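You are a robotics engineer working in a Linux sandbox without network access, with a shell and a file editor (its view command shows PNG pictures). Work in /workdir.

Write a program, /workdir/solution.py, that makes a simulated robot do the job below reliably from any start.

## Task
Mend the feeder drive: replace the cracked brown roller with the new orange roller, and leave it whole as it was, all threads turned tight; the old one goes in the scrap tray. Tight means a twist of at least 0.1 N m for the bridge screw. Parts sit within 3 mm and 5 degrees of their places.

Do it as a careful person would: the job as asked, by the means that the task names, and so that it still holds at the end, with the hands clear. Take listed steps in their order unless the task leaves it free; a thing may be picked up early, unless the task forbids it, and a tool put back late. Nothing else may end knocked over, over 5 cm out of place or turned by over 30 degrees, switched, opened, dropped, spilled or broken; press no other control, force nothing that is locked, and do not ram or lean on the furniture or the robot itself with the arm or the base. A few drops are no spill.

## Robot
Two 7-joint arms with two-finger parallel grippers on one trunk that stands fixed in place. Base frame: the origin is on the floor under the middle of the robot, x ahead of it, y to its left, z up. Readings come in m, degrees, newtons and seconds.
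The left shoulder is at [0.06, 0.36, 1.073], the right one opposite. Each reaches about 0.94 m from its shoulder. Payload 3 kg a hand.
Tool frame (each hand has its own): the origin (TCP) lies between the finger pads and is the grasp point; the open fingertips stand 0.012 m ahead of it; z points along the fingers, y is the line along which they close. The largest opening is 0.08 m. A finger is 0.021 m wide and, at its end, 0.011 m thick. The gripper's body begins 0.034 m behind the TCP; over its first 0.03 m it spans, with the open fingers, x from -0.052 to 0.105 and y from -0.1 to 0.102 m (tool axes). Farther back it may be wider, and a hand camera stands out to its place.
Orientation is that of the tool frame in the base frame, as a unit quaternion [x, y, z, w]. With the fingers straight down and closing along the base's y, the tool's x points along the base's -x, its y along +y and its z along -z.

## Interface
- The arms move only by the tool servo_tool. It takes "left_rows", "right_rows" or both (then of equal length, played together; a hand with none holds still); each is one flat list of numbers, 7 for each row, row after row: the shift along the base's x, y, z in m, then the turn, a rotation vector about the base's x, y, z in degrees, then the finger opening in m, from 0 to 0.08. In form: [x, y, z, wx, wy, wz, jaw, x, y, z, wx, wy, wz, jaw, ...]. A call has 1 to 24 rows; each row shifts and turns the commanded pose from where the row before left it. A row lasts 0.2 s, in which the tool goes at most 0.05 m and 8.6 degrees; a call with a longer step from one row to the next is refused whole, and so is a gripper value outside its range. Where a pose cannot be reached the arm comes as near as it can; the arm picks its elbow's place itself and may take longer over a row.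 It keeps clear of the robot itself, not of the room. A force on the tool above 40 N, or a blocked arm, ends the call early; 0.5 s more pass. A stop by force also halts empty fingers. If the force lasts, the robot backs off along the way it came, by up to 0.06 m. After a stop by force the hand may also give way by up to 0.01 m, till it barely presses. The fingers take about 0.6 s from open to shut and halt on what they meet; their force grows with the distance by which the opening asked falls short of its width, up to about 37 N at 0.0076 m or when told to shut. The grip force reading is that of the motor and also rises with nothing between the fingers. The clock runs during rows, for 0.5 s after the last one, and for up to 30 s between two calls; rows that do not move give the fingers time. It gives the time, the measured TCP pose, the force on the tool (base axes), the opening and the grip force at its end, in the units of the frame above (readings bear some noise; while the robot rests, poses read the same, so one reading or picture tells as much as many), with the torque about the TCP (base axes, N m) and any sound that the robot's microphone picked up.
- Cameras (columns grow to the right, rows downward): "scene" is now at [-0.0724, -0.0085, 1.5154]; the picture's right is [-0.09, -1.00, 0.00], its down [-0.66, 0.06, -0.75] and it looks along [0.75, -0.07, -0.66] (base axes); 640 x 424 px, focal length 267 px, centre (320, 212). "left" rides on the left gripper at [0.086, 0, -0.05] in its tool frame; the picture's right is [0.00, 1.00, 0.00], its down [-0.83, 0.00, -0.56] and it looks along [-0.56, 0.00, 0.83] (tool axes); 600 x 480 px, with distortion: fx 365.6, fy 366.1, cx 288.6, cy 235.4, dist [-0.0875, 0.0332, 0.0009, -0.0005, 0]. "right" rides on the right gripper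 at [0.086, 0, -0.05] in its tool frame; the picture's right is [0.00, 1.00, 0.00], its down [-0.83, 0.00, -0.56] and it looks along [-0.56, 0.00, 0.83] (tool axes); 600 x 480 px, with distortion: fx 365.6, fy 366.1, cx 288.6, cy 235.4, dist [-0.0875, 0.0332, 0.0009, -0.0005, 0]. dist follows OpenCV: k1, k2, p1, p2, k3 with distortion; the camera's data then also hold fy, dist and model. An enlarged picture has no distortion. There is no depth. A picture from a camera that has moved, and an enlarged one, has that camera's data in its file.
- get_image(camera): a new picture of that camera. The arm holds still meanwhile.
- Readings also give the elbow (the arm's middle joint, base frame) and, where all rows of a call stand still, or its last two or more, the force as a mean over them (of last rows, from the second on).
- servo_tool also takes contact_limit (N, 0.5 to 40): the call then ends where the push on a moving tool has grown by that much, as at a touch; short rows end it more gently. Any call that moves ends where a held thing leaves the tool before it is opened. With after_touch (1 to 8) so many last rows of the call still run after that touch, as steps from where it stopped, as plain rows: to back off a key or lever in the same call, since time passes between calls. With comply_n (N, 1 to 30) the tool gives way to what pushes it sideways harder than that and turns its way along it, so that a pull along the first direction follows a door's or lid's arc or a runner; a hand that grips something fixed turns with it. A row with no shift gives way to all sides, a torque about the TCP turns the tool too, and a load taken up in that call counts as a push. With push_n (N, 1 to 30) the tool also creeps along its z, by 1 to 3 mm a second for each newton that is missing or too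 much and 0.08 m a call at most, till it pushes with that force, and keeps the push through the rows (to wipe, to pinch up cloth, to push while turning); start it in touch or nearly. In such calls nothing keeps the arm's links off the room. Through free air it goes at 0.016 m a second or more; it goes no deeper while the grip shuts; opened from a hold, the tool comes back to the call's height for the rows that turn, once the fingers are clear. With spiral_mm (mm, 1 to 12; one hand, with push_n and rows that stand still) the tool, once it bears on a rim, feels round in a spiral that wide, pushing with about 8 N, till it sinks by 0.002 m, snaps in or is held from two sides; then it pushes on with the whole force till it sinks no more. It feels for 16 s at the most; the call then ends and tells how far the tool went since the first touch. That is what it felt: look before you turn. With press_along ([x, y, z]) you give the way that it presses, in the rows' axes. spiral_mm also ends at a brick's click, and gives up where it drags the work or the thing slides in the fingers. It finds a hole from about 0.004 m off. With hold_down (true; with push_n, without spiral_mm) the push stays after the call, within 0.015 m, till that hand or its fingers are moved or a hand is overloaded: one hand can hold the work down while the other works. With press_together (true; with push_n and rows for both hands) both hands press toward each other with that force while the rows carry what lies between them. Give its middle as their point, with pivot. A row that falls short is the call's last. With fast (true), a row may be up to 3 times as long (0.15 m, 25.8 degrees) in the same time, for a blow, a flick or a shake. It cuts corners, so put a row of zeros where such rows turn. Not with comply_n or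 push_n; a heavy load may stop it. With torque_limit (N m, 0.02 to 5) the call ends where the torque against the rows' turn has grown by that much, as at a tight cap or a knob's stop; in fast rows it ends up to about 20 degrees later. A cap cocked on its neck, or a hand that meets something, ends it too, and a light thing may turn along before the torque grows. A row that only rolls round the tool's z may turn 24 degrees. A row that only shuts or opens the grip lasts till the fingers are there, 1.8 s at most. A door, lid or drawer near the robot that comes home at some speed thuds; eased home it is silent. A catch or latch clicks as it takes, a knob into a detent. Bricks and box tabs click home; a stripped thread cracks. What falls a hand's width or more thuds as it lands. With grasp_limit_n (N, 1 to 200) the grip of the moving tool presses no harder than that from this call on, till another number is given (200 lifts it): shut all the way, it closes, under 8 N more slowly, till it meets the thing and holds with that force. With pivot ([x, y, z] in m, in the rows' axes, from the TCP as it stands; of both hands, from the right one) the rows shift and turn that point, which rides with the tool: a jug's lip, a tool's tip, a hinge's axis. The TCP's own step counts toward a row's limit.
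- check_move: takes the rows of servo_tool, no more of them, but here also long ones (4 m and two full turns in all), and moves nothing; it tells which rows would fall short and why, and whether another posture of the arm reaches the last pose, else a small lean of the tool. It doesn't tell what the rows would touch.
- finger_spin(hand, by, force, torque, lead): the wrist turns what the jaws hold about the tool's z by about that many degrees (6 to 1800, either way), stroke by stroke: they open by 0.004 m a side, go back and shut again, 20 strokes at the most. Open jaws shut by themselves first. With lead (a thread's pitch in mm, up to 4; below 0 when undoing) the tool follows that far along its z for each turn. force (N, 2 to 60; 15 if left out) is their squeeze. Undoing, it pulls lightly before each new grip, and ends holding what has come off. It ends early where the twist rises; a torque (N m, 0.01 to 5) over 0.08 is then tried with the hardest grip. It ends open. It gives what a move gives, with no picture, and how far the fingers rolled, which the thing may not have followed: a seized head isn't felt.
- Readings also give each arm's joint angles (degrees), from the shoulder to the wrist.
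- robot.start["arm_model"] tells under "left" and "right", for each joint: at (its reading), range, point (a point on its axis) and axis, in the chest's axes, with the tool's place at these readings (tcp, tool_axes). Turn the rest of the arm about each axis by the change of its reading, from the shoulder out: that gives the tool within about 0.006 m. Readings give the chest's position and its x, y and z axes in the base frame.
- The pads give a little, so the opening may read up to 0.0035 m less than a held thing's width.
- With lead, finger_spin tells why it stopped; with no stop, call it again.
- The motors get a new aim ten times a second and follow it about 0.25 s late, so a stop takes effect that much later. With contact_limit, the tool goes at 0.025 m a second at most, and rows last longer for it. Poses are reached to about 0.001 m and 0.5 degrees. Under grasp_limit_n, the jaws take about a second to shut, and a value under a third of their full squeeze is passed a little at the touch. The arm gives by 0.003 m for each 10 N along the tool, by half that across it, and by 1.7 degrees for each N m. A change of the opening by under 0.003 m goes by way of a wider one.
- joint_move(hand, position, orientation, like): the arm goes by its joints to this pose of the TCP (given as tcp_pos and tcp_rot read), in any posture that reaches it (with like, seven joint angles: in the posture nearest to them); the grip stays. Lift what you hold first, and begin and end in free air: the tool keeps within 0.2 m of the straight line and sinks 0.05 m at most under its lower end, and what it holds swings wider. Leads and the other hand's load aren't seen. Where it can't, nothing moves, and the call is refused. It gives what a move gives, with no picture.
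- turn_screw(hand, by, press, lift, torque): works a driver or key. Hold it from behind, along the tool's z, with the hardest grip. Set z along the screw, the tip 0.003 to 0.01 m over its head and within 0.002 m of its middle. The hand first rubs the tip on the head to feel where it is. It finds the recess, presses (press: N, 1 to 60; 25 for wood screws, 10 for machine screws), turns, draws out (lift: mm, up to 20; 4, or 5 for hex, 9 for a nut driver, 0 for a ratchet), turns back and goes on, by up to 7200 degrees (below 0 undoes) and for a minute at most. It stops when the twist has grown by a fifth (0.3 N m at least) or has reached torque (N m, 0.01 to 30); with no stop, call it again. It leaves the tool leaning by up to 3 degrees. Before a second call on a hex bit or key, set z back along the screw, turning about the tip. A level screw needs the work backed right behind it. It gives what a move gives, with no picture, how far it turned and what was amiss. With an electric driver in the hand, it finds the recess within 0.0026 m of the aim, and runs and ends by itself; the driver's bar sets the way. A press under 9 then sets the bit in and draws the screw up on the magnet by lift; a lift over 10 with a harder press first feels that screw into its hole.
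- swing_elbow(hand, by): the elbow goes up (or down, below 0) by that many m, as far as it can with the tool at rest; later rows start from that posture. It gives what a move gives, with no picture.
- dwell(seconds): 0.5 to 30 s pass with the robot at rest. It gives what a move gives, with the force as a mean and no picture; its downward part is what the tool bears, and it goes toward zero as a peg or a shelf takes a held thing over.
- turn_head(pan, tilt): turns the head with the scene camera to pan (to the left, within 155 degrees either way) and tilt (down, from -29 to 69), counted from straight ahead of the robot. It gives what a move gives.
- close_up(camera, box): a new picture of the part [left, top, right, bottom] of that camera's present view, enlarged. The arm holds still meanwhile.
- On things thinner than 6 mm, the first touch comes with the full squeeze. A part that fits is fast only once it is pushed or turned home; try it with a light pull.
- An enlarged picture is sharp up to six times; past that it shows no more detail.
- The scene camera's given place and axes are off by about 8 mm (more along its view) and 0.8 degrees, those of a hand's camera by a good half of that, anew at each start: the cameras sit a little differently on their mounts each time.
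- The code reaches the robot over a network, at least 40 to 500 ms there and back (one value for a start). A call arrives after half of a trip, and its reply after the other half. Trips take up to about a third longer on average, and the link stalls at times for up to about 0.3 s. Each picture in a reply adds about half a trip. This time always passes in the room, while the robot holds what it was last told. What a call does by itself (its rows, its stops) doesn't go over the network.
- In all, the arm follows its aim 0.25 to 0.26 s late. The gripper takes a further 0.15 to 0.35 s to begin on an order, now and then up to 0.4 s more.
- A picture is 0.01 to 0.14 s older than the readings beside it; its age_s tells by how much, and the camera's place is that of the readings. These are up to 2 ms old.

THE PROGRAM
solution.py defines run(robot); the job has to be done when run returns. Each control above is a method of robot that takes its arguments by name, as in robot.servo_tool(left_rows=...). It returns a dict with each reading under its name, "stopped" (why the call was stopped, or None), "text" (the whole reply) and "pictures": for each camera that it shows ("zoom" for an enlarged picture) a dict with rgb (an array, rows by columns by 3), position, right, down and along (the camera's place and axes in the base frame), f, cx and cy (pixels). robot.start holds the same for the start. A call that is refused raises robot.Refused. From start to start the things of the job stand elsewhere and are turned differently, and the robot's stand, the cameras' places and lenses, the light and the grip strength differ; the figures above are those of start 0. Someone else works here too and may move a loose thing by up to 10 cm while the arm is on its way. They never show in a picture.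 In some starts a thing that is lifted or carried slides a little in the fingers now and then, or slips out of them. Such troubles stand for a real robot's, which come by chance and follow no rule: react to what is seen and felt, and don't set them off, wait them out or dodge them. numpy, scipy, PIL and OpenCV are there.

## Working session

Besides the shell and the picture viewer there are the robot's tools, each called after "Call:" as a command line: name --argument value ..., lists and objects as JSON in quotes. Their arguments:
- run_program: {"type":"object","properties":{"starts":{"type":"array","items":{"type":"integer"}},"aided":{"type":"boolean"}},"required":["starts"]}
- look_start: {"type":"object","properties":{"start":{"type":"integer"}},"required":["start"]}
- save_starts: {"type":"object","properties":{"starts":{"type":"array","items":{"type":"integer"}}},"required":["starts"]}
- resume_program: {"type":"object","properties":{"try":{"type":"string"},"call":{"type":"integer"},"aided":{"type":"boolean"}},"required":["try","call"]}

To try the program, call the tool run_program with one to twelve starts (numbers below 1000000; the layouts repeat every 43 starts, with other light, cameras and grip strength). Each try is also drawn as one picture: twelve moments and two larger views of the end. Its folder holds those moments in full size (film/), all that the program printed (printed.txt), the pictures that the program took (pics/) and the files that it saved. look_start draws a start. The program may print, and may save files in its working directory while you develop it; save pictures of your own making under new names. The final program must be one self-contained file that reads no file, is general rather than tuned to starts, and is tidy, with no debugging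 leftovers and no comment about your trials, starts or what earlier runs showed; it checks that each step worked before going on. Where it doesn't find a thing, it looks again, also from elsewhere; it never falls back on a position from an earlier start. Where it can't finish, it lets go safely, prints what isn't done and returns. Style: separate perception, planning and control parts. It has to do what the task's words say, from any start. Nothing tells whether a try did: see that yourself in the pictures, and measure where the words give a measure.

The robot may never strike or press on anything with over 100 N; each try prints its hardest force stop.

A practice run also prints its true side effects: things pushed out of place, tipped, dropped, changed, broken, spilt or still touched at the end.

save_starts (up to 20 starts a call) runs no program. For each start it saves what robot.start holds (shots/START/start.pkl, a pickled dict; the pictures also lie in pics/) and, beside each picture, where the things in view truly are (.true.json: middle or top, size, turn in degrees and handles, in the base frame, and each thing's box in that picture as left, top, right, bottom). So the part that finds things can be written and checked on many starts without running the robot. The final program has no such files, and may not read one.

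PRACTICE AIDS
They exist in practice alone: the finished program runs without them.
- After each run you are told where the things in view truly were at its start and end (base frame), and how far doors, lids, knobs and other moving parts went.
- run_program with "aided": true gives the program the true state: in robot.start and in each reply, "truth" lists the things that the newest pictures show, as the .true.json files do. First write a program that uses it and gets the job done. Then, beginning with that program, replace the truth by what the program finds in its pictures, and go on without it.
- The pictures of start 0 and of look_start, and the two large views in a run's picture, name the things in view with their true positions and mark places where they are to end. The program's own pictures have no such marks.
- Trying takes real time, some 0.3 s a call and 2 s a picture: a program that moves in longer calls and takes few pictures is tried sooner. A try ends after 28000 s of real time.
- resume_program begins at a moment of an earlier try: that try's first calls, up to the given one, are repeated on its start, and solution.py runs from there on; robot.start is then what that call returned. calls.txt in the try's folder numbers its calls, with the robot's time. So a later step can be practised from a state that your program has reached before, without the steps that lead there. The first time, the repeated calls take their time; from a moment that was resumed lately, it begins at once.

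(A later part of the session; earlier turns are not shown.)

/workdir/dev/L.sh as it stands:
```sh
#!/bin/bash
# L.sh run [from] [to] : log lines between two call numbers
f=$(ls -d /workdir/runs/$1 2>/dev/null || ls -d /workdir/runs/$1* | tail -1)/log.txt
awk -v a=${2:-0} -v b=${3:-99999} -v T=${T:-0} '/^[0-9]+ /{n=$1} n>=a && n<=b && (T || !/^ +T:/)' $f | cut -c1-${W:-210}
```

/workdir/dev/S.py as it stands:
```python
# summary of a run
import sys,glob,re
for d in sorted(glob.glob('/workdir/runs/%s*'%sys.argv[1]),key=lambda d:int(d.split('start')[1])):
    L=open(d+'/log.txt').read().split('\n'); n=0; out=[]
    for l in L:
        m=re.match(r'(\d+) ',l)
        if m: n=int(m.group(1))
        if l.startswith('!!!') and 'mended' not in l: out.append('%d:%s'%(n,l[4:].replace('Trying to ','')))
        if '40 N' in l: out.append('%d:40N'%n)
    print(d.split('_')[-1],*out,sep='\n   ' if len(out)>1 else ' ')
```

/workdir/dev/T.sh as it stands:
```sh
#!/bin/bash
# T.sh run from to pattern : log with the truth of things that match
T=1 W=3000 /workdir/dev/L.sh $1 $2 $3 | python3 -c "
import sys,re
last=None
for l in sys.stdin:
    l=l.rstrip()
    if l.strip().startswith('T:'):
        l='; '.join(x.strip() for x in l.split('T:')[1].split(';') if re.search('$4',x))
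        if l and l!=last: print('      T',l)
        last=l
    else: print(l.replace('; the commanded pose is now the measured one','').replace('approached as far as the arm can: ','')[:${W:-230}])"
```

```bash
cd /workdir; cat src/5_control.py src/4_planning.py
```

```text
# ======================================================================================================================
# Control
# ======================================================================================================================

class Setback(Exception):
    """A step didn't work out. It may be tried again after a fresh look."""


def need(value, lack):
    if value is None:
        raise Setback(lack)
    return value


class Hand:
    """One arm with its gripper and its camera."""

    def __init__(self, robot, side, layout):
        self.robot, self.side, self.layout = robot, side, layout
        self.reply = robot.start
        self.aim = self.measured
        self.jaw = min(0.08, self.gap)
        self.load, self.held = None, None  # the thing in the fingers, and its pose in the tool's frame
        self.mount = inv(self.aim) @ View(robot.start["pictures"][side]).frame
        self.register(robot.start["pictures"][side])

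    # ---- Readings

    def reading(self, name):
        return np.array(self.reply[f"{self.side}_{name}"], float)

    @property
    def measured(self):
        return pose(self.reading("tcp_pos"), Rotation.from_quat(self.reading("tcp_rot")).as_matrix())

    @property
    def actual(self):
        """Where the hand most likely is: the arm misses its aim by more than the readings are off."""
        return pose(0.2 * self.aim[:3, 3] + 0.8 * self.measured[:3, 3], self.measured[:3, :3])

    @property
    def gap(self):
        return float(self.reading("finger_gap"))

    @property
    def height(self):
        return self.aim[2, 3] - BENCH

    @property
    def yaw(self):
        return hand_yaw(self.side, self.aim)

    @property
    def roll_to_middle(self):
        """The turn about the vertical that brings the right wrist to the middle of its range."""
        return self.reading("joint angles")[6] - np.mean(self.robot.start["arm_model"][self.side]["range"][6])

    # ---- The camera

    def register(self, picture):
        """Sets the camera's place on the hand by where the finger pads show in a picture."""
        pads = fit_pads(View(picture, self.mount), np.eye(4), self.gap)
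        if pads is not None:
            self.mount = inv(pads) @ self.mount

    def picture(self):
        self.aim = self.actual
        return self.robot.get_image(camera=self.side)["pictures"][self.side]

    def view_of(self, picture):
        view = View(picture, self.aim @ self.mount)
        view.mask_fingers(self.aim, self.gap)
        return view

    def look(self):
        return self.view_of(self.picture())

    def look_closely(self, point, scale=5):
        """An enlarged view of a point, at so many pixels to the millimetre."""
        view = View(self.robot.start["pictures"][self.side], self.aim @ self.mount)
        half = view.size / 2 * np.clip(view.focal[0] / norm(point - view.frame[:3, 3]) / (1000 * scale), 1 / 6, 0.9)
        middle = np.clip(view.project(point), half, view.size - half)
        box = np.r_[middle - half, middle + half].tolist()
        return View(self.robot.close_up(camera=self.side, box=box)["pictures"]["zoom"], view.frame)

    # ---- Motion

    def play(self, rows, **options):
        """Plays rows; tells whether they ran to their end."""
        for first in range(0, len(rows), 24):
            batch = np.array(rows[first:first + 24])
            self.reply = self.robot.servo_tool(**{f"{self.side}_rows": batch.ravel().tolist()}, **options)
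            for row in batch:
                self.aim = pose(self.aim[:3, 3] + row[:3], twist(row[:6])[:3, :3] @ self.aim[:3, :3])
            yielded = options.keys() & {"comply_n", "push_n"} or "out of reach" in self.reply["text"]
            if yielded or self.reply["stopped"]:
                self.aim = self.measured
            self.check_load()
            if self.reply["stopped"]:
                return False
        return True

    def row(self, shift=(0, 0, 0), rotation=(0, 0, 0)):
        return np.r_[shift, rotation, self.jaw]

    def rows_between(self, start, end, step):
        poses = [start] + glide(self.side, start, end, step)
        return [self.row(after[:3, 3] - before[:3, 3],
                         Rotation.from_matrix(after[:3, :3] @ before[:3, :3].T).as_rotvec(degrees=True))
                for before, after in zip(poses, poses[1:])]

    def rows_to_roll(self, angle, rise=0, step=24):
        count = int(abs(angle) / step) + 1
        return [self.row((0, 0, rise / count), (0, 0, angle / count))] * count

    def arrive(self, rows, target):
        if not self.play(rows):
            raise Setback(f"the {self.side} hand was stopped on its way")
        if 0.002 < norm(self.aim[:3, 3] - target[:3, 3]) < 0.03:
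            self.play(self.rows_between(self.aim, target, 0.01) + [self.row()])
        if norm(self.measured[:3, 3] - target[:3, 3]) > 0.01:
            raise Setback(f"the {self.side} hand can't get where it should")

    def move(self, target, step=0.02, rest=1):
        self.arrive(self.rows_between(self.aim, target, step) + [self.row()] * rest, target)

    def settle(self, target):
        """Takes up what the arm has missed a pose by."""
        self.aim = self.actual
        self.move(target, rest=0)

    def trim(self, target):
        self.move(target, 0.01)
        self.settle(target)

    def travel(self, target, jaw=None):
        """Goes to a pose in free air, over whatever is in the way."""
        if abs(self.reading("joint angles")[2]) > 60 and self.load is not DRIVER:
            self.unwind()
        jaw = self.jaw if jaw is None else jaw
        shape = hand_shape(max(jaw, self.gap))
        if self.load is not None:
            shape += [(*self.held[:3, 3], 0.01)] if self.load is DRIVER else footprint(self.load, self.held)
        heights = self.aim[2, 3], target[2, 3]
        floor = min(heights) if self.load else min(max(heights), BENCH + 0.2)
        corners, rows = [self.aim] + self.layout.route(self.side, shape, self.aim, target, floor), []
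        for start, end in zip(corners, corners[1:]):
            rows += self.rows_between(start, end, 0.02 if self.load else 0.03)
            self.jaw = jaw
        self.arrive(rows + [self.row()] * 2, target)

    def feel(self, target, force, step=0.004, **options):
        """Goes gently toward a pose; tells whether it met something on the way."""
        return not self.play(self.rows_between(self.aim, target, step), contact_limit=force, **options)

    def descend(self, target, thing):
        """Brings the open fingers down round a thing."""
        self.feel(target, 5)
        if self.aim[2, 3] - target[2, 3] > 0.0035:
            raise Setback(f"something is in the way of the {thing.name}")

    def roll(self, angle, rise=0):
        self.arrive(self.rows_to_roll(angle, rise), raised(self.aim, rise))

    def park(self):
        self.travel(parked(self.side))

    def unwind(self):
        """Brings an elbow that has strayed to one side back over the shoulder, with the hand well above the bench."""
        self.play(self.rows_between(self.aim, at_height(self.aim, BENCH + 0.38), 0.02))
        if self.height > 0.33:
            tool = parked(self.side)
            self.reply = self.robot.joint_move(
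                hand=self.side, position=tool[:3, 3].tolist(), orientation=Rotation.from_matrix(tool[:3, :3]).as_quat().tolist(),
                like=list(self.robot.start[f"{self.side}_joint angles"]))
            self.aim = self.measured
            self.check_load()

    # ---- The fingers

    def grip(self, jaw):
        self.jaw = jaw
        self.play([self.row()] * 2)

    def pinch(self, thing, width):
        self.grip(0)
        if not width[0] < self.gap < width[1]:
            raise Setback(f"the fingers missed the {thing}")

    def lift(self, thing, held):
        """Takes up what has been pinched, unless it holds fast."""
        if self.feel(raised(self.aim, 0.004), 7):
            raise Setback(f"the {thing.name} doesn't lift")
        self.load, self.held = thing, held

    def release(self, jaw):
        self.load = None
        self.grip(jaw)

    def let_go(self):
        """Lowers whatever is still in the fingers till it rests on something, and opens them."""
        if self.load is not None:
            self.load, lifted = None, self.aim
            self.feel(at_height(self.aim, BENCH), 5)
            self.grip(self.gap + 0.015)
            self.move(lifted)

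    def check_load(self):
        if self.load is not None and self.gap < 0.002:
            lost, self.load = self.load, None
            raise Setback(f"the {lost.name} slipped out of the fingers")


# ======================================================================================================================
# Planning
# ======================================================================================================================

DOWN = np.diag([-1.0, 1, -1])
SHOULDERS = {"left": np.array([0.06, 0.36, 1.073]), "right": np.array([0.06, -0.36, 1.073])}
HANDEDNESS = {"left": -1, "right": 1}
REACH = 0.76  # from the shoulder, for an upright hand with some bend left in the arm
ARM, WRIST, WRIST_OFFSET = 0.702, 0.207, 0.088  # shoulder to wrist; from there along and across the hand's axis
LEAN = 32  # how far a hand may be tipped with its fingertips on the bench
FINGERTIPS = grid((-0.0105, 0.0105), 0, 0.012)


def upright(position, yaw):
    return pose(position, turn("z", yaw) @ DOWN)


def parked(side):
    return upright((0.45, -0.45 * HANDEDNESS[side], 1.08), 0)


def hand_yaw(side, tool):
    """The hand's turn about the vertical, counted through the range that its wrist can roll."""
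    return wrap(heading(tool[:2, 1]) - 90, heading(tool[:3, 3] - SHOULDERS[side]) + 45 * HANDEDNESS[side])


def grasp_of(part):
    """The tool's pose in the frame of a part that it holds."""
    return upright((0, 0, part.grip), 90)


def overreach(side, points):
    return norm((points - SHOULDERS[side])[..., :2], axis=-1) - REACH


def reaches(side, tool):
    shoulder = (SHOULDERS[side] - tool[:3, 3]) @ tool[:3, :3]
    return np.hypot(norm(shoulder[:2]) - WRIST_OFFSET, shoulder[2] + WRIST) < ARM


def within_reach(side, tool):
    inward = SHOULDERS[side] - tool[:3, 3]
    return next(drawn for drawn in (pose(inward * share * (1, 1, 0)) @ tool for share in np.linspace(0, 1, 200)) if reaches(side, drawn))


def tipped(tool, angle):
    return tool @ pose(rotation=turn("y", angle))


def leans(side, tool, step=3):
    """The pose, tipped ever more about the fingers' closing line, wherever that has the wrist within reach."""
    tools = [tipped(tool, angle) for angle in sorted(range(-24, 25, step), key=abs)]
    return [tool for tool in tools if reaches(side, tool)]


def leaned(side, tool):
    return next(iter(leans(side, tool)), None)


def handy(side, yaws):
    """Those of some yaws that the wrist rolls to with ease, the easiest first."""
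    yaws = wrap(np.asarray(yaws) * HANDEDNESS[side], 65)
    return [yaw * HANDEDNESS[side] for yaw in sorted(yaws, key=lambda yaw: abs(yaw - 10)) if -70 < yaw < 200]


def grasp_on(part, place, yaw, pitch):
    """The hand's pose with a part's waist between the pads, or as near to that as the fingertips can get down."""
    rotation = tipped(upright((0, 0, 0), yaw), pitch)[:3, :3]
    if part is BRIDGE:
        rotation = align(rotation[:, 1], place[:3, 0] * np.sign(place[:3, 0] @ rotation[:, 1])) @ rotation
    tool = pose(apply(place, part.waist), rotation) @ pose((0, 0, -BITE))
    if part is BRIDGE:
        tool = pose(place[:3, 2] * max(0, 0.0085 - apply(inv(place) @ tool, FINGERTIPS)[:, 2].min())) @ tool
    elif pitch:
        tool = tool @ pose((np.clip(sunk(tool, part.lowest(place)) / tool[2, 0], -0.005, 0.005), 0, 0))
    return raised(tool, sunk(tool, part.lowest(place)))


def sunk(tool, floor):
    return max(0, floor + 0.0005 - apply(tool, FINGERTIPS)[:, 2].min())


def held_as(part, place, tool):
    """A part's pose in the tool's frame once the fingers have squared it up and centred it between them."""
    held = inv(tool) @ place
    held = held @ flat((0, 0, 0), wrap(heading(-held[1]), 0, 180 if part is FALLEN else 360))
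    return pose(-apply(held, part.waist) * (0, 1, 0)) @ held


def likeness(tool, others):
    """Counts the hand poses that are like one, from 1 for the same down to 0 where the fingers or the body are elsewhere."""
    body = [(0, 0, 0), (0, 0.05, -0.05)]
    return sum(max(0, 1 - norm(apply(tool, body) - apply(other, body)) / 0.03) for other in others)


def awkwardness(part, place, tool):
    """What speaks against a grasp, in metres of room: a leaning hand, or one that can't stand the part upright."""
    held = inv(tool) @ place
    if part is FALLEN:
        corners = apply(held, part.corners)
        into_palm = -0.031 - np.min(corners[:, 2], where=np.abs(corners[:, 0]) < 0.1, initial=-0.031)
        return 0.03 * abs(held[2, 1] - 0.4) + 0.1 * norm(apply(held, part.waist)) + 5 * into_palm
    askew = 0.02 * abs(held[1, 2]) + 0.5 * norm(apply(held, part.waist) - (0, 0, BITE))
    return askew + 6e-4 * abs(pitch_of(tool)) + 0.0013 * max(0, lean_of(held) - LEAN - part.steady)


def setting_down(part, held):
    """The hand's pose that sets a held part down at the origin, as nearly upright as the hand can lean."""
    pitch = pitch_of(inv(held))
    tool = tipped(upright((0, 0, 0), 0), np.clip(pitch, -LEAN, LEAN))
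    tool = pose(-apply(tool @ held, part.waist) * (1, 1, 0) + (0, 0, BENCH - part.lowest(tool @ held))) @ tool
    return raised(tool, sunk(tool, BENCH))


def glide(side, start, end, step):
    """Poses from one to another, each within a row's travel of the one before."""
    yaws = np.array([hand_yaw(side, tool) for tool in (start, end)])
    tilts = np.array([Rotation.from_matrix(tool[:3, :3] @ DOWN @ turn("z", -yaw)).as_rotvec(degrees=True)
                      for yaw, tool in zip(yaws, (start, end))])
    steps = np.c_[[start[:3, 3], end[:3, 3]], tilts]
    count = int(max(norm(end[:3, 3] - start[:3, 3]) / step, (np.ptp(yaws) + norm(tilts[1] - tilts[0])) / 8.2)) + 1
    return [twist(weights @ steps) @ upright((0, 0, 0), weights @ yaws)
            for weights in np.linspace((1, 0), (0, 1), count + 1)[1:]]


def tries(seated, step, rings, bias=1):
    """A hand pose that should seat a thing, then others ever farther off; with a bias, mainly along the fingers' width."""
    shifts = [step * np.array([i + j / 2, 0.87 * j, 0]) for i, j in product(range(-4, 5), repeat=2)]
    shifts.sort(key=lambda shift: norm(shift * (1, bias, 0)))
    return [pose(turn("z", heading(seated[:, 1]) - 90) @ shift) @ seated
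            for shift in shifts if norm(shift * (1, bias, 0)) < (rings + 0.1) * step]


def at_height(tool, z):
    return raised(tool, z - tool[2, 3])


def axis_upright(tip, point, yaw):
    """The tool's pose that stands a held screwdriver upright with its tip on a point."""
    rotation = turn("z", yaw) @ DOWN @ align(tip, (0, 0, 1))
    return pose(point - rotation @ tip, rotation)


# A shape is a list of discs (x, y, z, radius) that cover a body from below.

def hand_shape(jaw):
    fingers = [(0, side * (jaw / 2 + out), z, radius) for side in (1, -1)
               for out, z, radius in ((0.005, 0.012, 0.012), (0.015, -0.012, 0.015))]
    return fingers + [(x, y, -0.034, radius) for x, y, radius in
                      ((0, 0, 0.052), (0, 0.065, 0.042), (0, -0.065, 0.042), (0.075, 0, 0.035))] + [(0, 0, -0.15, 0.08)]


def footprint(thing, frame=np.eye(4)):
    lows, highs = thing.top[:, :2].min(axis=0), thing.top[:, :2].max(axis=0)
    radius = min(*highs, 0.02)
    spots = grid(*(np.linspace(low + radius, high - radius, int((high - low) / radius - 0.01)) for low, high in zip(lows, highs)), 0)
    return [(*point, radius) for point in apply(frame, spots)]


def cells_of(points):
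    cells = np.rint((points[:, :2] - CELLS[0, 0, :2]) / CELL).astype(int)
    return tuple(np.clip(cells, 0, np.array(CELLS.shape[:2]) - 1).T)


class Layout:
    """Where the things stand, and the room that this leaves."""

    def __init__(self):
        self.places = {}
        self.stack = [OLD_ROLLER, SPACER, BRIDGE, *SCREWS]  # the parts that are on the drive
        self.clutter = np.zeros(CELLS.shape[:2])
        self.tried = []  # grasps that haven't got the part which is being picked up

    def everything(self, without=()):
        """The poses of the things, those on the drive included."""
        places = {thing: frame for thing, frame in self.places.items() if thing not in without}
        if DRIVE in places:
            places.update({part: places[DRIVE] @ part.seat for part in self.stack if part not in without})
        return places

    def block(self, frame, radius):
        self.clutter[cells_of(apply(flat(frame[:3, 3]), disc(radius, 0)))] = LOW

    def room(self, shape, frames, without=(), floor=BENCH, slack=0.006):
        """For each pose of a shape over a floor, the least sideways gap to anything that stands as high, but for some slack."""
        heights, frames = self.clutter.copy(), np.array(frames)
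        for thing, frame in self.everything(without).items():
            points = apply(frame, thing.top)
            np.maximum.at(heights, cells_of(points), points[:, 2] - BENCH)
        discs = np.array(shape)
        points = (frames[:, None, :3, :3] @ discs[:, :3, None])[..., 0] + frames[:, None, :3, 3]
        levels = np.round((np.maximum(floor, points[..., 2] - slack) - BENCH) / 0.002) * 0.002
        gaps = np.ones(levels.shape)
        for level in np.unique(levels[levels < heights.max()]):
            gaps[levels == level] = distance_transform_edt(heights <= level, sampling=CELL)[cells_of(points[levels == level])]
        return np.min(gaps - discs[:, 3], axis=1)

    def route(self, side, shape, start, end, floor):
        """The corners of a way to a pose. It keeps above a floor, and rises over whatever is in the way."""
        way, levels = [start] + glide(side, start, end, 0.01), floor + np.arange(0, 0.55, 0.035) ** 2
        blocked = self.room(shape, [at_height(tool, z) for z in levels for tool in way]) < 0.014
        heights = levels[blocked.reshape(len(levels), -1)[:-1].sum(axis=0)]
        heights = np.minimum(np.maximum.accumulate(heights), np.maximum.accumulate(heights[::-1])[::-1])
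        corners = [at_height(start, heights[0])]
        for i in np.flatnonzero(np.diff(heights)):
            tool = way[i] if heights[i + 1] > heights[i] else way[i + 1]
            corners += [at_height(tool, heights[i]), at_height(tool, heights[i + 1])]
        return corners + [at_height(end, heights[-1]), end]

    def above(self, side, jaw, tool):
        """A pose, raised as far as it takes to give the hand room, and drawn in as far as it takes to reach it."""
        tools = [within_reach(side, raised(tool, rise)) for rise in np.arange(0, 0.25, 0.01)]
        return tools[np.argmax(self.room(hand_shape(jaw), tools) > 0.003)]

    def roomiest(self, side, tools, jaw, without=()):
        """Of hand poses in order of liking, the first with room to spare or else the roomiest, leaned to be in reach."""
        tools = [leaning for tool in tools for leaning in leans(side, tool, 6)]
        if not tools:
            return None
        room = self.room(hand_shape(jaw), tools, without)
        return tools[np.argmax(np.minimum(room, 0.015) - 6e-4 * np.array([lean_of(tool) for tool in tools]))]

    def over(self, side, thing, height, jaw):
        """A hand pose at some height over a thing, turned any way."""
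        point = apply(self.places[thing], (0, 0, height))
        return self.roomiest(side, [upright(point, yaw) for yaw in handy(side, range(0, 360, 15))], jaw, [thing])

    def grasp(self, side, part, jaw, shunned=()):
        """A hand pose on a loose part that has room and, if it can be, one from which the part can be stood upright."""
        place = self.places[part]
        if part.oblong:
            yaws = handy(side, yaw_of(place) + np.array([90, 270]))
        else:
            yaws = handy(side, np.arange(0, 360, 15) + (0 if is_flat(place) else heading(place[:, 2])))
        tools = [grasp_on(part, place @ pose((0, slide, 0)), yaw, pitch)
                 for slide, yaw, pitch in product(part.slides, yaws, range(-LEAN, LEAN + 1, 8))]
        if part in SCREWS:
            tools += [grasp_on(part, place, yaw, 0) @ pose((x, 0, z))
                      for yaw, x, z in product(yaws, (0, -0.006, 0.006), (0, -0.003)[:1 + is_flat(place)])]
        tools = [tool for tool in tools if reaches(side, tool)]
        if not tools:
            return None
        costs = [awkwardness(part, place, tool) + 0.03 * likeness(tool, self.tried) + 0.06 * likeness(tool, shunned) for tool in tools]
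        floor = BENCH if part.lowest(place) < BENCH + 0.008 else part.lowest(place) + 0.004
        room = self.room(hand_shape(jaw), tools, [part], floor, 0.002)
        return tools[np.argmax(np.minimum(room, 0.015) + 4 * np.minimum(room, 0) - np.round(costs, 4))]

    def free_spot(self, side, shape, tool, near, tips=(0,), cost=lambda points: 0):
        """Shifts and turns a hand pose to where a shape has room, close to a pose and well in from the bench's edge.

        There is room as well for the hand tipped by each of some angles.
        """
        points = CELLS[::3, ::3].reshape(-1, 3) * (1, 1, 0)
        points = points[overreach(side, points) < 0]
        yaws = handy(side, hand_yaw(side, near) + np.arange(-180, 180, 30))
        tools = np.array([flat(point, yaw) @ tool for yaw in yaws for point in points])
        points = tools[:, :3, 3]
        room = np.min([self.room(shape, tipped(tools, tip)) for tip in tips], axis=0)
        fits = (room > 0.004) & np.all([[reaches(side, tool) for tool in tipped(tools, tip)] for tip in tips], axis=0)
        inland = distance_transform_edt(self.clutter != NO_BENCH, sampling=CELL)[cells_of(points)]
        detour = norm(points[:, :2] - near[:2, 3], axis=1)
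        detour += 5e-4 * np.abs(np.repeat(yaws, len(tools) // len(yaws)) - hand_yaw(side, near))
        stretch = np.maximum(0, overreach(side, points) + WRIST * abs(tool[2, 0]))
        scores = 12 * np.minimum(room, 0.03) + 3 * np.minimum(inland, 0.1) - detour - 3 * stretch - cost(points)
        return tools[fits][np.argmax(scores[fits])] if fits.any() else None

    def work_place(self):
        """The nearest place for the drive where the right hand can reach both screws and spin round them."""
        shifts = grid(*[np.arange(-0.14, 0.141, 0.01)] * 2, 0)
        drives = np.array([pose(shift) @ self.places[DRIVE] for shift in shifts])
        screws = drives[:, None, :3, :] @ np.array([(u, 0, 0, 1) for u in POSTS])[:, :, None]
        spare = -overreach("right", screws[..., 0]).max(axis=1) + 0.015
        spin = self.room([(u, 0, BRIDGE_TOP + 0.046, 0.11) for u in POSTS], drives, [DRIVE]) + 0.002
        ways = [[pose(shift * share) @ self.places[DRIVE] for shift in shifts] for share in np.linspace(0, 1, 8)]
        slide = np.array([self.room(footprint(DRIVE), way, [DRIVE]) for way in ways])
        slide = 0.015 + np.minimum(slide - np.minimum(slide[0], 0.015), 0).min(axis=0)
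        return drives[np.argmax(20 * np.minimum(np.min([spare, spin, slide], axis=0), 0.015) - norm(shifts, axis=1))]
```

```bash
cd /workdir; cat src/1_geometry.py src/2_things.py
```

```text
"""Mend the feeder drive: swap its cracked roller for the new one.

The fingers undo and run in the two bridge screws, and the screwdriver tightens them. What comes off the drive
waits on the bench beside it. Lengths are in metres and angles in degrees; a pose is a 4 x 4 matrix.
"""
from dataclasses import dataclass
from functools import cached_property
from itertools import product

import cv2
import numpy as np
from numpy.linalg import inv, norm
from scipy.ndimage import distance_transform_edt, gaussian_filter1d
from scipy.spatial import ConvexHull
from scipy.spatial.transform import Rotation


# ======================================================================================================================
# Geometry
# ======================================================================================================================

def pose(position=(0, 0, 0), rotation=np.eye(3)):
    matrix = np.eye(4)
    matrix[:3, :3], matrix[:3, 3] = rotation, position
    return matrix


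def turn(axis, angle):
    return Rotation.from_euler(axis, angle, degrees=True).as_matrix()


def flat(position, yaw=0):
    return pose(position, turn("z", yaw))


def twist(step):
    return pose(step[:3], Rotation.from_rotvec(step[3:], degrees=True).as_matrix())


def raised(frame, height):
    return pose((0, 0, height)) @ frame


def apply(frame, points):
    return np.asarray(points, float) @ frame[:3, :3].T + frame[:3, 3]


def heading(vector):
    return np.degrees(np.arctan2(vector[1], vector[0]))


def yaw_of(frame):
    return heading(frame[:, 0])


def tilt_of(frame):
    return np.degrees(np.arccos(np.clip(frame[2, 2], -1, 1)))


def pitch_of(tool):
    """How far a hand is tipped about the fingers' closing line."""
    return np.degrees(np.arctan2(tool[2, 0], -tool[2, 2]))


def lean_of(tool):
    """How far a hand is from pointing straight down."""
    return 180 - tilt_of(tool)


def is_flat(frame):
    return abs(frame[2, 2]) > 0.999


def levelled(frame):
    return flat(frame[:3, 3], yaw_of(frame))


def wrap(angle, middle=0, period=360):
    return (angle - middle + period / 2) % period + middle - period / 2


def align(source, target):
    """The smallest rotation that turns one direction into another."""
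    return Rotation.align_vectors([target], [source])[0].as_matrix()


def grid(xs, ys, zs):
    return np.array([(x, y, z) for x in np.ravel(xs) for y in np.ravel(ys) for z in np.ravel(zs)], float)


def rectangle(xs, ys, z):
    return grid(xs, ys, z)[[0, 2, 3, 1]]


def circle(radius, centre=(0, 0, 0), count=32):
    angles = np.linspace(0, 2 * np.pi, count, endpoint=False)
    return radius * np.c_[np.cos(angles), np.sin(angles), np.zeros(count)] + centre


def cylinder(radius, bottom, top):
    return np.vstack([circle(radius, (0, 0, bottom)), circle(radius, (0, 0, top))])


# ======================================================================================================================
# The things: a thing's frame lies in the middle of its underside
# ======================================================================================================================

BENCH = 0.74
AREA = ((0.45, 1.1), (-0.62, 0.52))
BITE = 0.0065  # from the grasp point to where the pads bear


@dataclass(eq=False)
class Thing:
    name: str
    top: np.ndarray  # points that cover it from above
    colour: str = ""


@dataclass
class Piece:
    """A convex piece of a part."""
    corners: np.ndarray
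    colour: str
    marks: list = ()  # polygons that show on its top or on its underside, each with its colour


@dataclass(eq=False, kw_only=True)
class Part(Thing):
    """A thing that can be picked up from wherever it lies."""
    pieces: list  # from the bottom up
    grip: float  # height of the grasp point over its underside
    width: tuple  # the least and the most that the opening may be while it is held
    jaw: float  # the opening that fits round it on its seat
    rests: list  # the tilts, about its y and x axes, in which it may come to rest
    steady: float  # the tilt from which it surely drops back upright
    wobble: float = 8  # how far it may be tilted from the nearest of its rests
    poise: float = 0.08  # how much it counts for a pose that it lies flat
    slides: tuple = (0,)  # how far along its y axis it may be gripped from its middle
    seat: np.ndarray = None  # its pose on the drive
    mouth: float = 0.055  # height over the bench at which it meets its pin or hole

    @property
    def height(self):
        return self.top[0, 2]

    @property
    def radius(self):
        return self.top[:, :2].max(axis=0).min()

    @property
    def oblong(self):
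        return self.top[:, :2].max() > 2 * self.radius

    @cached_property
    def corners(self):
        return np.vstack([piece.corners for piece in self.pieces])

    @property
    def waist(self):
        """The point that belongs between the pads, however it lies."""
        return np.array([0, 0, self.grip - BITE])

    def lowest(self, frame):
        return apply(frame, self.corners)[:, 2].min()


def slab(length, width, height):
    return grid(np.arange(-length / 2, length / 2 + 1e-6, 0.002), np.arange(-width / 2, width / 2 + 1e-6, 0.002), height)


def disc(radius, height):
    points = slab(2 * radius, 2 * radius, height)
    return points[norm(points[:, :2], axis=1) <= radius]


PLATE_TOP, PIN_TOP, BRIDGE_TOP, HEAD_TOP = 0.016, 0.055, 0.051, 0.056
ROLLER_PIN, POSTS = 0.0225, (0.07, -0.07)
STROKE, LEAD = 244, 0.0007  # what the fingers turn a screw by in one grip, and how far that moves it
THREAD = 1200  # what a screw takes at the least before its head comes down on the bridge
TWIST = 0.27  # N m that a screw is tightened to
HOLDER_TOP, DRIVER_GRIP, CAP_MIDDLE, DRIVER_TOP = 0.07, 0.183, 0.196, 0.209

BLOCK = Thing("black block", slab(0.02, 0.044, 0.038) - (0.096, 0, 0))
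DRIVE = Thing("feeder drive", np.vstack([
    slab(0.22, 0.11, PLATE_TOP), BLOCK.top, slab(0.012, 0.024, 0.04) + (0, 0.04, 0),
    disc(0.023, 0.04) - (ROLLER_PIN, 0, 0), *(disc(0.009, 0.047) + (u, 0, 0) for u in POSTS),
    *(disc(0.004, PIN_TOP) + (u, 0, 0) for u in (ROLLER_PIN, -ROLLER_PIN))]))
TRAY = Thing("scrap tray", slab(0.13, 0.1, 0.03), "red")
HOLDER = Thing("holder", disc(0.04, HOLDER_TOP))
DRIVER = Thing("screwdriver", np.vstack([HOLDER.top, disc(0.018, DRIVER_TOP)]), "yellow")


def ring(name, colour, radius, height, core, **fields):
    marks = [(circle(core, (0, 0, z), 20), "any") for z in (0, height)]
    return Part(name, disc(radius, height), colour, rests=[(0, tilt) for tilt in (0, 20, 45, 70, 90)], steady=45,
                pieces=[Piece(cylinder(radius - 0.0002, 0.0003, height - 0.0003), colour, marks)], **fields)


BRIDGE = Part("bridge", np.vstack([slab(0.016, 0.022, 0.019), slab(0.164, 0.024, 0.004)]), "black",
              pieces=[Piece(grid((-0.082, 0.082), (-0.012, 0.012), (0, 0.004)), "any",
                            [(rectangle((-0.082, 0.082), (-0.012, 0.012), 0.004), "any")] +
                            [(circle(0.004, (x, 0, z), 20), "dark") for x in (*POSTS, ROLLER_PIN, -ROLLER_PIN) for z in (0, 0.004)]),
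                      Piece(grid((-0.0076, 0.0076), (-0.011, 0.011), (0.004, 0.0192)), "dark")],
              seat=flat((0, 0, 0.047)), grip=0.0228, width=(0.0123, 0.0183), jaw=0.03,
              rests=[(0, 0), (8, 0), (17, 0), (0, 25), (0, 90), (8, 90), (-8, 90)], steady=60)
SPACER = ring("spacer", "yellow", 0.01, 0.009, 0.0043, seat=flat((ROLLER_PIN, 0, 0.037)), grip=0.0135, width=(0.0156, 0.0216), jaw=0.032)
OLD_ROLLER, NEW_ROLLER = (
    ring(name, colour, 0.018, 0.018, 0.009, seat=flat((ROLLER_PIN, 0, 0.019), 65), grip=0.017, width=(0.031, 0.039), jaw=0.046)
    for name, colour in (("cracked roller", "brown"), ("new roller", "orange")))
SCREWS = [Part("screw", disc(0.006, 0.0124),
               pieces=[Piece(np.vstack([circle(0.002), cylinder(0.00285, 0.001, 0.0084)]), "any", [(circle(0.002, count=12), "any")]),
                       Piece(np.vstack([cylinder(0.00535, 0.0084, 0.0113), circle(0.0043, (0, 0, 0.0124))]), "any",
                             [(circle(0.00535, (0, 0, 0.0084)), "any"), (circle(0.0043, (0, 0, 0.0124)), "any")])],
               seat=flat((u, 0, 0.047)), grip=0.0168, width=(0.0065, 0.0135), jaw=0.019, mouth=BRIDGE_TOP,
               rests=[(0, tilt) for tilt in (0, 71, 180)], steady=8, wobble=1, poise=0) for u in POSTS]


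def barrel(colour, *sections):
    """A round piece of the lying screwdriver, from pairs of a distance toward its tip and a radius."""
    return Piece(apply(DRIVER_AXIS, np.vstack([circle(radius, (0, 0, along), 16) for along, radius in sections])), colour)


DRIVER_AXIS = pose((0, 0, 0.016), turn("x", -93.5))
FALLEN_TIP = apply(DRIVER_AXIS, (0, 0, 0.164))
FALLEN = Part("fallen screwdriver", np.vstack([slab(0.032, 0.104, 0.032) + (0, 0.005, 0), slab(0.004, 0.108, 0.014) + (0, 0.11, 0)]),
              "black", pieces=[barrel("yellow", (-0.031, 0.016), (-0.04, 0.0135), (-0.046, 0.005)),
                               barrel("any", (0.057, 0.0027), (0.163, 0.0027)),
                               barrel("yellow", (0.033, 0.013), (0.053, 0.0135), (0.057, 0.01)),
                               barrel("dark", (0.032, 0.013), (0.012, 0.016), (-0.031, 0.016))],
              grip=0.017, width=(0.002, 0.036), jaw=0.04, slides=(0, 0.02, -0.02, 0.04, 0.08, 0.11),
              rests=[(0, tilt) for tilt in (0, -8, -16, 10, 25)], steady=60, poise=0.2)
```

```bash
cd /workdir; python3 dev/S.py 061 | cut -c1-600; dev/T.sh 061_start6 45 110 'screwb|screwdc' | cut -c1-200
```

```text
start1
   77:dropped screw 77
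   77:take out the first screw: the screw slipped (emulated)
start2
   77:dropped screw 77
   77:take out the first screw: the screw slipped (emulated)
start3
   77:dropped screw 77
   77:take out the first screw: the screw slipped (emulated)
start6
   74:dropped screw 74
   74:take out the first screw: the screw slipped (emulated)
   101:take out the first screw: the right hand can't get where it should
   105:take out the first screw: the right hand was stopped on its way
   109:take out the first screw: the right hand was stopped on its way
   115:take out the first screw: the right hand was stopped on its way
   123:take out the first screw: the right hand can't get where it should
   127:take out the first screw: the right hand was stopped on its way
   133:Not done: take out the first screw; put in the first screw
start7
   64:dropped screw 64
   64:take out the first screw: the screw slipped (emulated)
start16
   77:dropped screw 77
   77:take out the first screw: the screw slipped (emulated)
   162:take out the first screw: the fingers missed the screw
   171:take out the first screw: the fingers missed the screw
   179:take out the first screw: the fingers missed the screw
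   250:take out the first screw: something is in the way of the screw
   291:take out the first screw: the fingers missed the screw
   300:take out the first screw: the fingers missed the screw
   306:Not done: take out the first screw; put in the first screw
start18
   77:dropped screw 77
   77:take out the first screw: the screw slipped (emulated)
start19
   64:dropped screw 64
   64:take out the first screw: the screw slipped (emulated)
   93:take out the first screw: the screw doesn't lift
   143:40N
   144:take out the first screw: the screw doesn't lift
   153:take out the first screw: the screw doesn't lift
   164:40N
   164:take out the first screw: the right hand was stopped on its way
   167:40N
   167:take out the first screw: the right hand was stopped on its way
   170:40N
   170:take out the first screw: the right hand was stopped on its way
   173:take the hands away: the right hand was stopped on its way
   176:40N
   176:take the hands away: the right hand was stopped on its way
   179:40N
   179:take the hands away: the right hand was stopped on its way
   182:40N
   182:take the hands away: the right hand was stopped on its way
   185:take the hands away: the right hand was stopped on its way
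   188:take the hands away: the right hand was stopped on its way
   190:take the hands away: the screw slipped out of the fingers
   193:Not done: take out the first screw; put in the first screw
45 r take_out.undo.roll t97 [ 771.8 -219.2  807.4] y183/0.6 F [-3.3, 0.5, 0.4] Mz -0.03 g 0.009 j-12,57,32
46 r undo.swing_back.grip t98 [ 772.5 -217.6  806.9] y183/0.7 F [-0.5, -0.8, -0.3] Mz -0.01 g 0.019 j-12,57,32
47 r take_out.undo.swing_back t102 [ 773.9 -218.6  805.4] y-61/0.3 F [0.4, 0.2, -0.6] Mz -0.02 g 0.019 j20,52,-11
48 r undo.swing_back.move t103 [ 771.9 -220.5  807.6] y-61/0.3 F [-0.6, 0.2, 0.8] Mz 0.01 g 0.019 j20,51,-11
49 r take_out.undo.grip t104 [ 772.3 -220.5  807.2] y-61/0.3 F [0.1, -0.2, 0.9] Mz 0.0 g 0.0093 j20,51,-11
50 r take_out.undo.roll t107 [ 771.8 -220.2  808. ] y183/0.4 F [-0.1, -0.9, 0.1] Mz 0.02 g 0.0093 j-13,57,32
51 r undo.swing_back.grip t109 [ 771.8 -220.2  808. ] y183/0.7 F [0.3, 0.5, -0.5] Mz 0.04 g 0.0191 j-13,57,32
52 r take_out.undo.swing_back t112 [ 772.3 -220.5  807.3] y-61/0.7 F [-0.2, 0.3, 0.0] Mz 0.03 g 0.0191 j20,52,-12
53 r undo.swing_back.move t113 [ 773.7 -218.5  805. ] y-61/0.4 F [0.1, -0.1, -0.3] Mz -0.02 g 0.0191 j20,52,-11
54 r take_out.undo.grip t115 [ 771.9 -220.1  806. ] y-61/0.3 F [-2.0, -1.5, -0.4] Mz 0.0 g 0.0095 j20,52,-11
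55 r take_out.undo.roll t118 [ 771.3 -220.   807.2] y183/0.8 F [-6.9, 0.0, 1.7] Mz 0.02 g 0.0095 j-12,57,32
56 r undo.swing_back.grip t120 [ 771.3 -220.   807.2] y183/1.0 F [-0.4, 0.1, -0.4] Mz -0.02 g 0.0185 j-12,57,32
57 r take_out.undo.swing_back t123 [ 772.2 -220.6  807.6] y-61/0.7 F [-0.3, 0.2, 0.4] Mz 0.03 g 0.0185 j20,51,-11
58 r undo.swing_back.move t124 [ 773.1 -219.4  805.7] y-62/0.6 F [-0.5, -0.5, -0.7] Mz 0.01 g 0.0185 j20,52,-11
59 r take_out.undo.grip t126 [ 773.4 -218.2  804.2] y-62/0.6 F [-2.0, -0.3, -1.5] Mz -0.02 g 0.0094 j20,52,-11
60 r take_out.undo.roll t129 [ 774.3 -218.4  807.5] y183/0.3 F [-1.6, -1.3, -0.2] Mz -0.03 g 0.0094 j-12,57,32
61 r undo.screw_holds.feel t130 [ 772.6 -218.4  808.5] y182/0.3 F [-0.5, 0.1, 1.4] Mz -0.02 g 0.0094 j-12,57,32
62 r undo.screw_holds.move t131 [ 774.1 -219.9  807.6] y182/0.3 F [-0.5, -0.1, -0.5] Mz 0.0 g 0.0094 j-12,57,32
63 r undo.leave_screw.grip t132 [ 774.1 -219.9  807.6] y182/0.3 F [-0.3, -0.1, -0.2] Mz 0.0 g 0.0185 j-12,57,32
64 r undo.leave_screw.move t134 [ 774.  -219.   836.5] y182/0.3 F [-0.3, -0.4, 0.4] Mz 0.04 g 0.0185 j-13,54,33
65 r undo.leave_screw.roll t136 [ 774.2 -219.   836.8] y44/0.2 F [0.5, 0.2, 0.6] Mz 0.01 g 0.0185 j4,48,9
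66 r take_off.sight_drive.travel t137 [ 774.4 -215.9  856.3] y45/0.5 F [-0.1, -0.2, -0.9] Mz 0.0 g 0.0185 j5,47,9
67 get_image right take_out.take_off.sight_drive
      T screwb [676, -118, 789] -46.0/0; screwb [774, -218, 793] -21.0/0; screwdc [832, -356, 846] -107.0/87
      search orange [ 514. -464.  740.] y0 q0.00
      fit fit_drive [ 724.9 -168.8  740.8] y-46.0/0.0 q0.92 d [ 1.3 -0.8  0.6]
68 r take_out.take_off.move t139 [ 774.3 -217.7  832.9] y44/0.2 F [-0.2, -0.1, -0.3] Mz -0.03 g 0.0185 j4,49,9
69 r take_out.take_off.feel t142 [ 773.4 -218.1  803.9] y44/0.0 F [-0.4, -0.2, 1.5] Mz -0.01 g 0.0184 j5,52,8
70 r take_out.take_off.grip t143 [ 773.3 -218.2  803.9] y44/0.0 F [0.5, -0.3, -0.4] Mz 0.01 g 0.0094 j5,52,8
71 r take_out.take_off.feel t144 [ 774.5 -218.5  807.4] y44/0.0 F [-0.4, 0.2, 0.0] Mz 0.02 g 0.0094 j5,51,8
72 r take_out.take_off.feel t146 [ 773.4 -218.2  815.9] y44/0.0 F [0.0, 0.2, -0.2] Mz 0.0 g 0.0094 j5,51,8
73 r take_off.lay_down.travel t149 [ 773.7 -219.8  926.2] y44/0.0 F [-0.8, -0.5, -0.7] Mz -0.01 g 0.0156 j4,41,10
74 r lay_down.travel.grip t150 [ 773.7 -219.7  926.2] y44/0.0 F [-0.3, 0.6, 0.2] Mz 0.0 g 0.0 j4,41,10
!!! dropped screw 74
!!! Trying to take out the first screw: the screw slipped (emulated)
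75 l recover.withdraw.grip t151 [ 451.   450.7 1081.2] y-0/0.2 F [-0.2, 0.2, 0.1] Mz -0.01 g 0.0802 j-2,-27,-10
76 r recover.withdraw.grip t153 [ 773.7 -219.8  926.2] y44/0.0 F [-1.0, 0.5, 0.4] Mz 0.02 g 0.0191 j4,41,10
77 r recover.withdraw t155 [ 773.1 -217.7  977. ] y44/0.0 F [0.0, 0.5, -0.4] Mz -0.01 g 0.0191 j4,38,10
78 r find.leads.travel t158 [ 743.5 -218.6  936.3] y0/0.1 F [0.5, 0.0, -0.3] Mz 0.01 g 0.0801 j10,34,3
79 close_up right find.leads.screws_near
      T screwb [676, -118, 789] -46.0/0; screwb [878, -270, 746] 164.0/180; screwdc [832, -356, 846] -107.0/87
80 close_up right find.leads.screws_near
      locate screw None
81 close_up right find.leads.screws_near
      locate screw (array([ 705.6, -158.9,  797.2]), 'y0/0 q0.46')
82 close_up right find.leads.screws_near
      locate screw None
83 close_up right find.leads.screws_near
      locate screw None
84 close_up right find.leads.screws_near
      locate screw None
85 close_up right find.leads.screws_near
      locate screw None
86 r find.close_in.travel t183 [ 700.3 -155.3  858.3] y-30/0.1 F [-0.6, -0.2, -0.2] Mz 0.0 g 0.0289 j19,36,-1
87 close_up right find.close_in.measure
      fit fit_part [ 701.7 -150.9  808.8] y3.8/0.0 q0.24 d [-3.9  7.9  7.5]
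      fit fit_part [ 697.2 -147.2  815.8] y4.7/0.0 q0.21 d [-4.2  4.   7. ]
      locate screw None
88 r find.close_in.travel t192 [ 701.  -154.8  858.8] y150/0.3 F [0.1, -0.6, 0.1] Mz 0.04 g 0.0289 j-9,42,31
89 r find.close_in.travel t193 [ 701.1 -154.7  859. ] y150/0.3 F [-0.4, 0.8, -0.6] Mz -0.03 g 0.0289 j-9,42,31
90 close_up right find.close_in.measure
      fit fit_part [ 708.6 -162.5  800.6] y0.1/0.0 q0.16 d [ 3.  -3.6 -0.7]
      fit fit_part [ 715.7 -160.4  806.4] y-2.4/0.0 q0.17 d [7.  2.  5.8]
      locate screw None
91 r find.leads.travel t200 [ 773.4 -249.4  936.7] y90/0.2 F [-0.5, -0.7, -0.8] Mz 0.02 g 0.0796 j-8,41,23
92 close_up right find.leads.screws_near
93 close_up right find.leads.screws_near
      locate screw None
94 close_up right find.leads.screws_near
      locate screw None
95 close_up right find.leads.screws_near
      locate screw None
96 close_up right find.leads.screws_near
      locate screw None
97 close_up right find.leads.screws_near
      locate screw (array([ 878.9, -272.6,  746.2]), 'y-13/180 q0.60')
98 close_up right find.leads.screws_near
      locate screw (array([ 695.2, -160.7,  781.4]), 'y134/71 q0.48')
99 r find.close_in.travel t227 [ 881.9 -270.5  925.8] y-0/16.1 F [-0.4, 0.2, 0.3] Mz -0.02 g 0.0283 j4,54,4
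100 close_up right find.close_in.measure
      fit fit_part [ 876.8 -270.3  744.4] y3.1/0.0 q0.60 d [-2.1  2.3  2.3]
      fit fit_part [ 876.9 -270.3  744.2] y6.1/0.0 q0.59 d [ 0.1  0.  -0.2]
101 r take_off.pick_up.travel t231 [ 881.8 -265.9  829.2] y16/14.4 F [8.9, 6.4, 11.3] Mz 0.43 g 0.0283 j2,64,7
!!! Trying to take out the first screw: the right hand can't get where it should
102 l recover.withdraw.grip t232 [ 450.9  451.  1081.1] y-0/0.2 F [-0.9, 0.1, -0.2] Mz 0.01 g 0.0802 j-2,-27,-10
103 r recover.withdraw.grip t234 [ 882.2 -266.   829. ] y16/14.2 F [9.0, 6.7, 10.8] Mz 0.35 g 0.0283 j2,65,7
104 r recover.withdraw t236 [ 880.9 -268.   868.8] y16/15.7 F [6.2, 2.2, -3.4] Mz 0.33 g 0.0283 j1,59,9
105 r find.close_in.travel t241 [ 873.3 -258.   923.3] y142/14.1 F [-4.9, 2.7, 5.1] Mz -0.56 g 0.0283 j-9,56,26 stopped in row 23 (right hand): the force on the tool passed its limit at 53 N (the read
!!! Trying to take out the first screw: the right hand was stopped on its way
106 l recover.withdraw.grip t242 [ 450.9  450.6 1081.3] y-0/0.2 F [-0.3, -0.5, -0.2] Mz 0.03 g 0.0802 j-2,-27,-10
107 r recover.withdraw.grip t243 [ 872.3 -258.6  923.2] y143/13.6 F [-9.7, 2.8, -0.3] Mz -1.01 g 0.0283 j-9,57,27
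108 r recover.withdraw t245 [ 873.8 -257.5  975. ] y145/13.5 F [0.1, -0.5, 0.0] Mz 0.03 g 0.0283 j-9,54,28
109 r find.close_in.travel t249 [ 885.5 -270.4  899.7] y198/15.0 F [-0.1, -0.5, 4.3] Mz 0.0 g 0.0283 j-10,63,31 stopped in row 14 (right hand): the force on the tool passed its limit at 42 N (the read
!!! Trying to take out the first screw: the right hand was stopped on its way
110 l recover.withdraw.grip t250 [ 450.5  451.8 1081.3] y-0/0.2 F [0.9, 0.1, -0.3] Mz -0.03 g 0.0802 j-2,-27,-10
```

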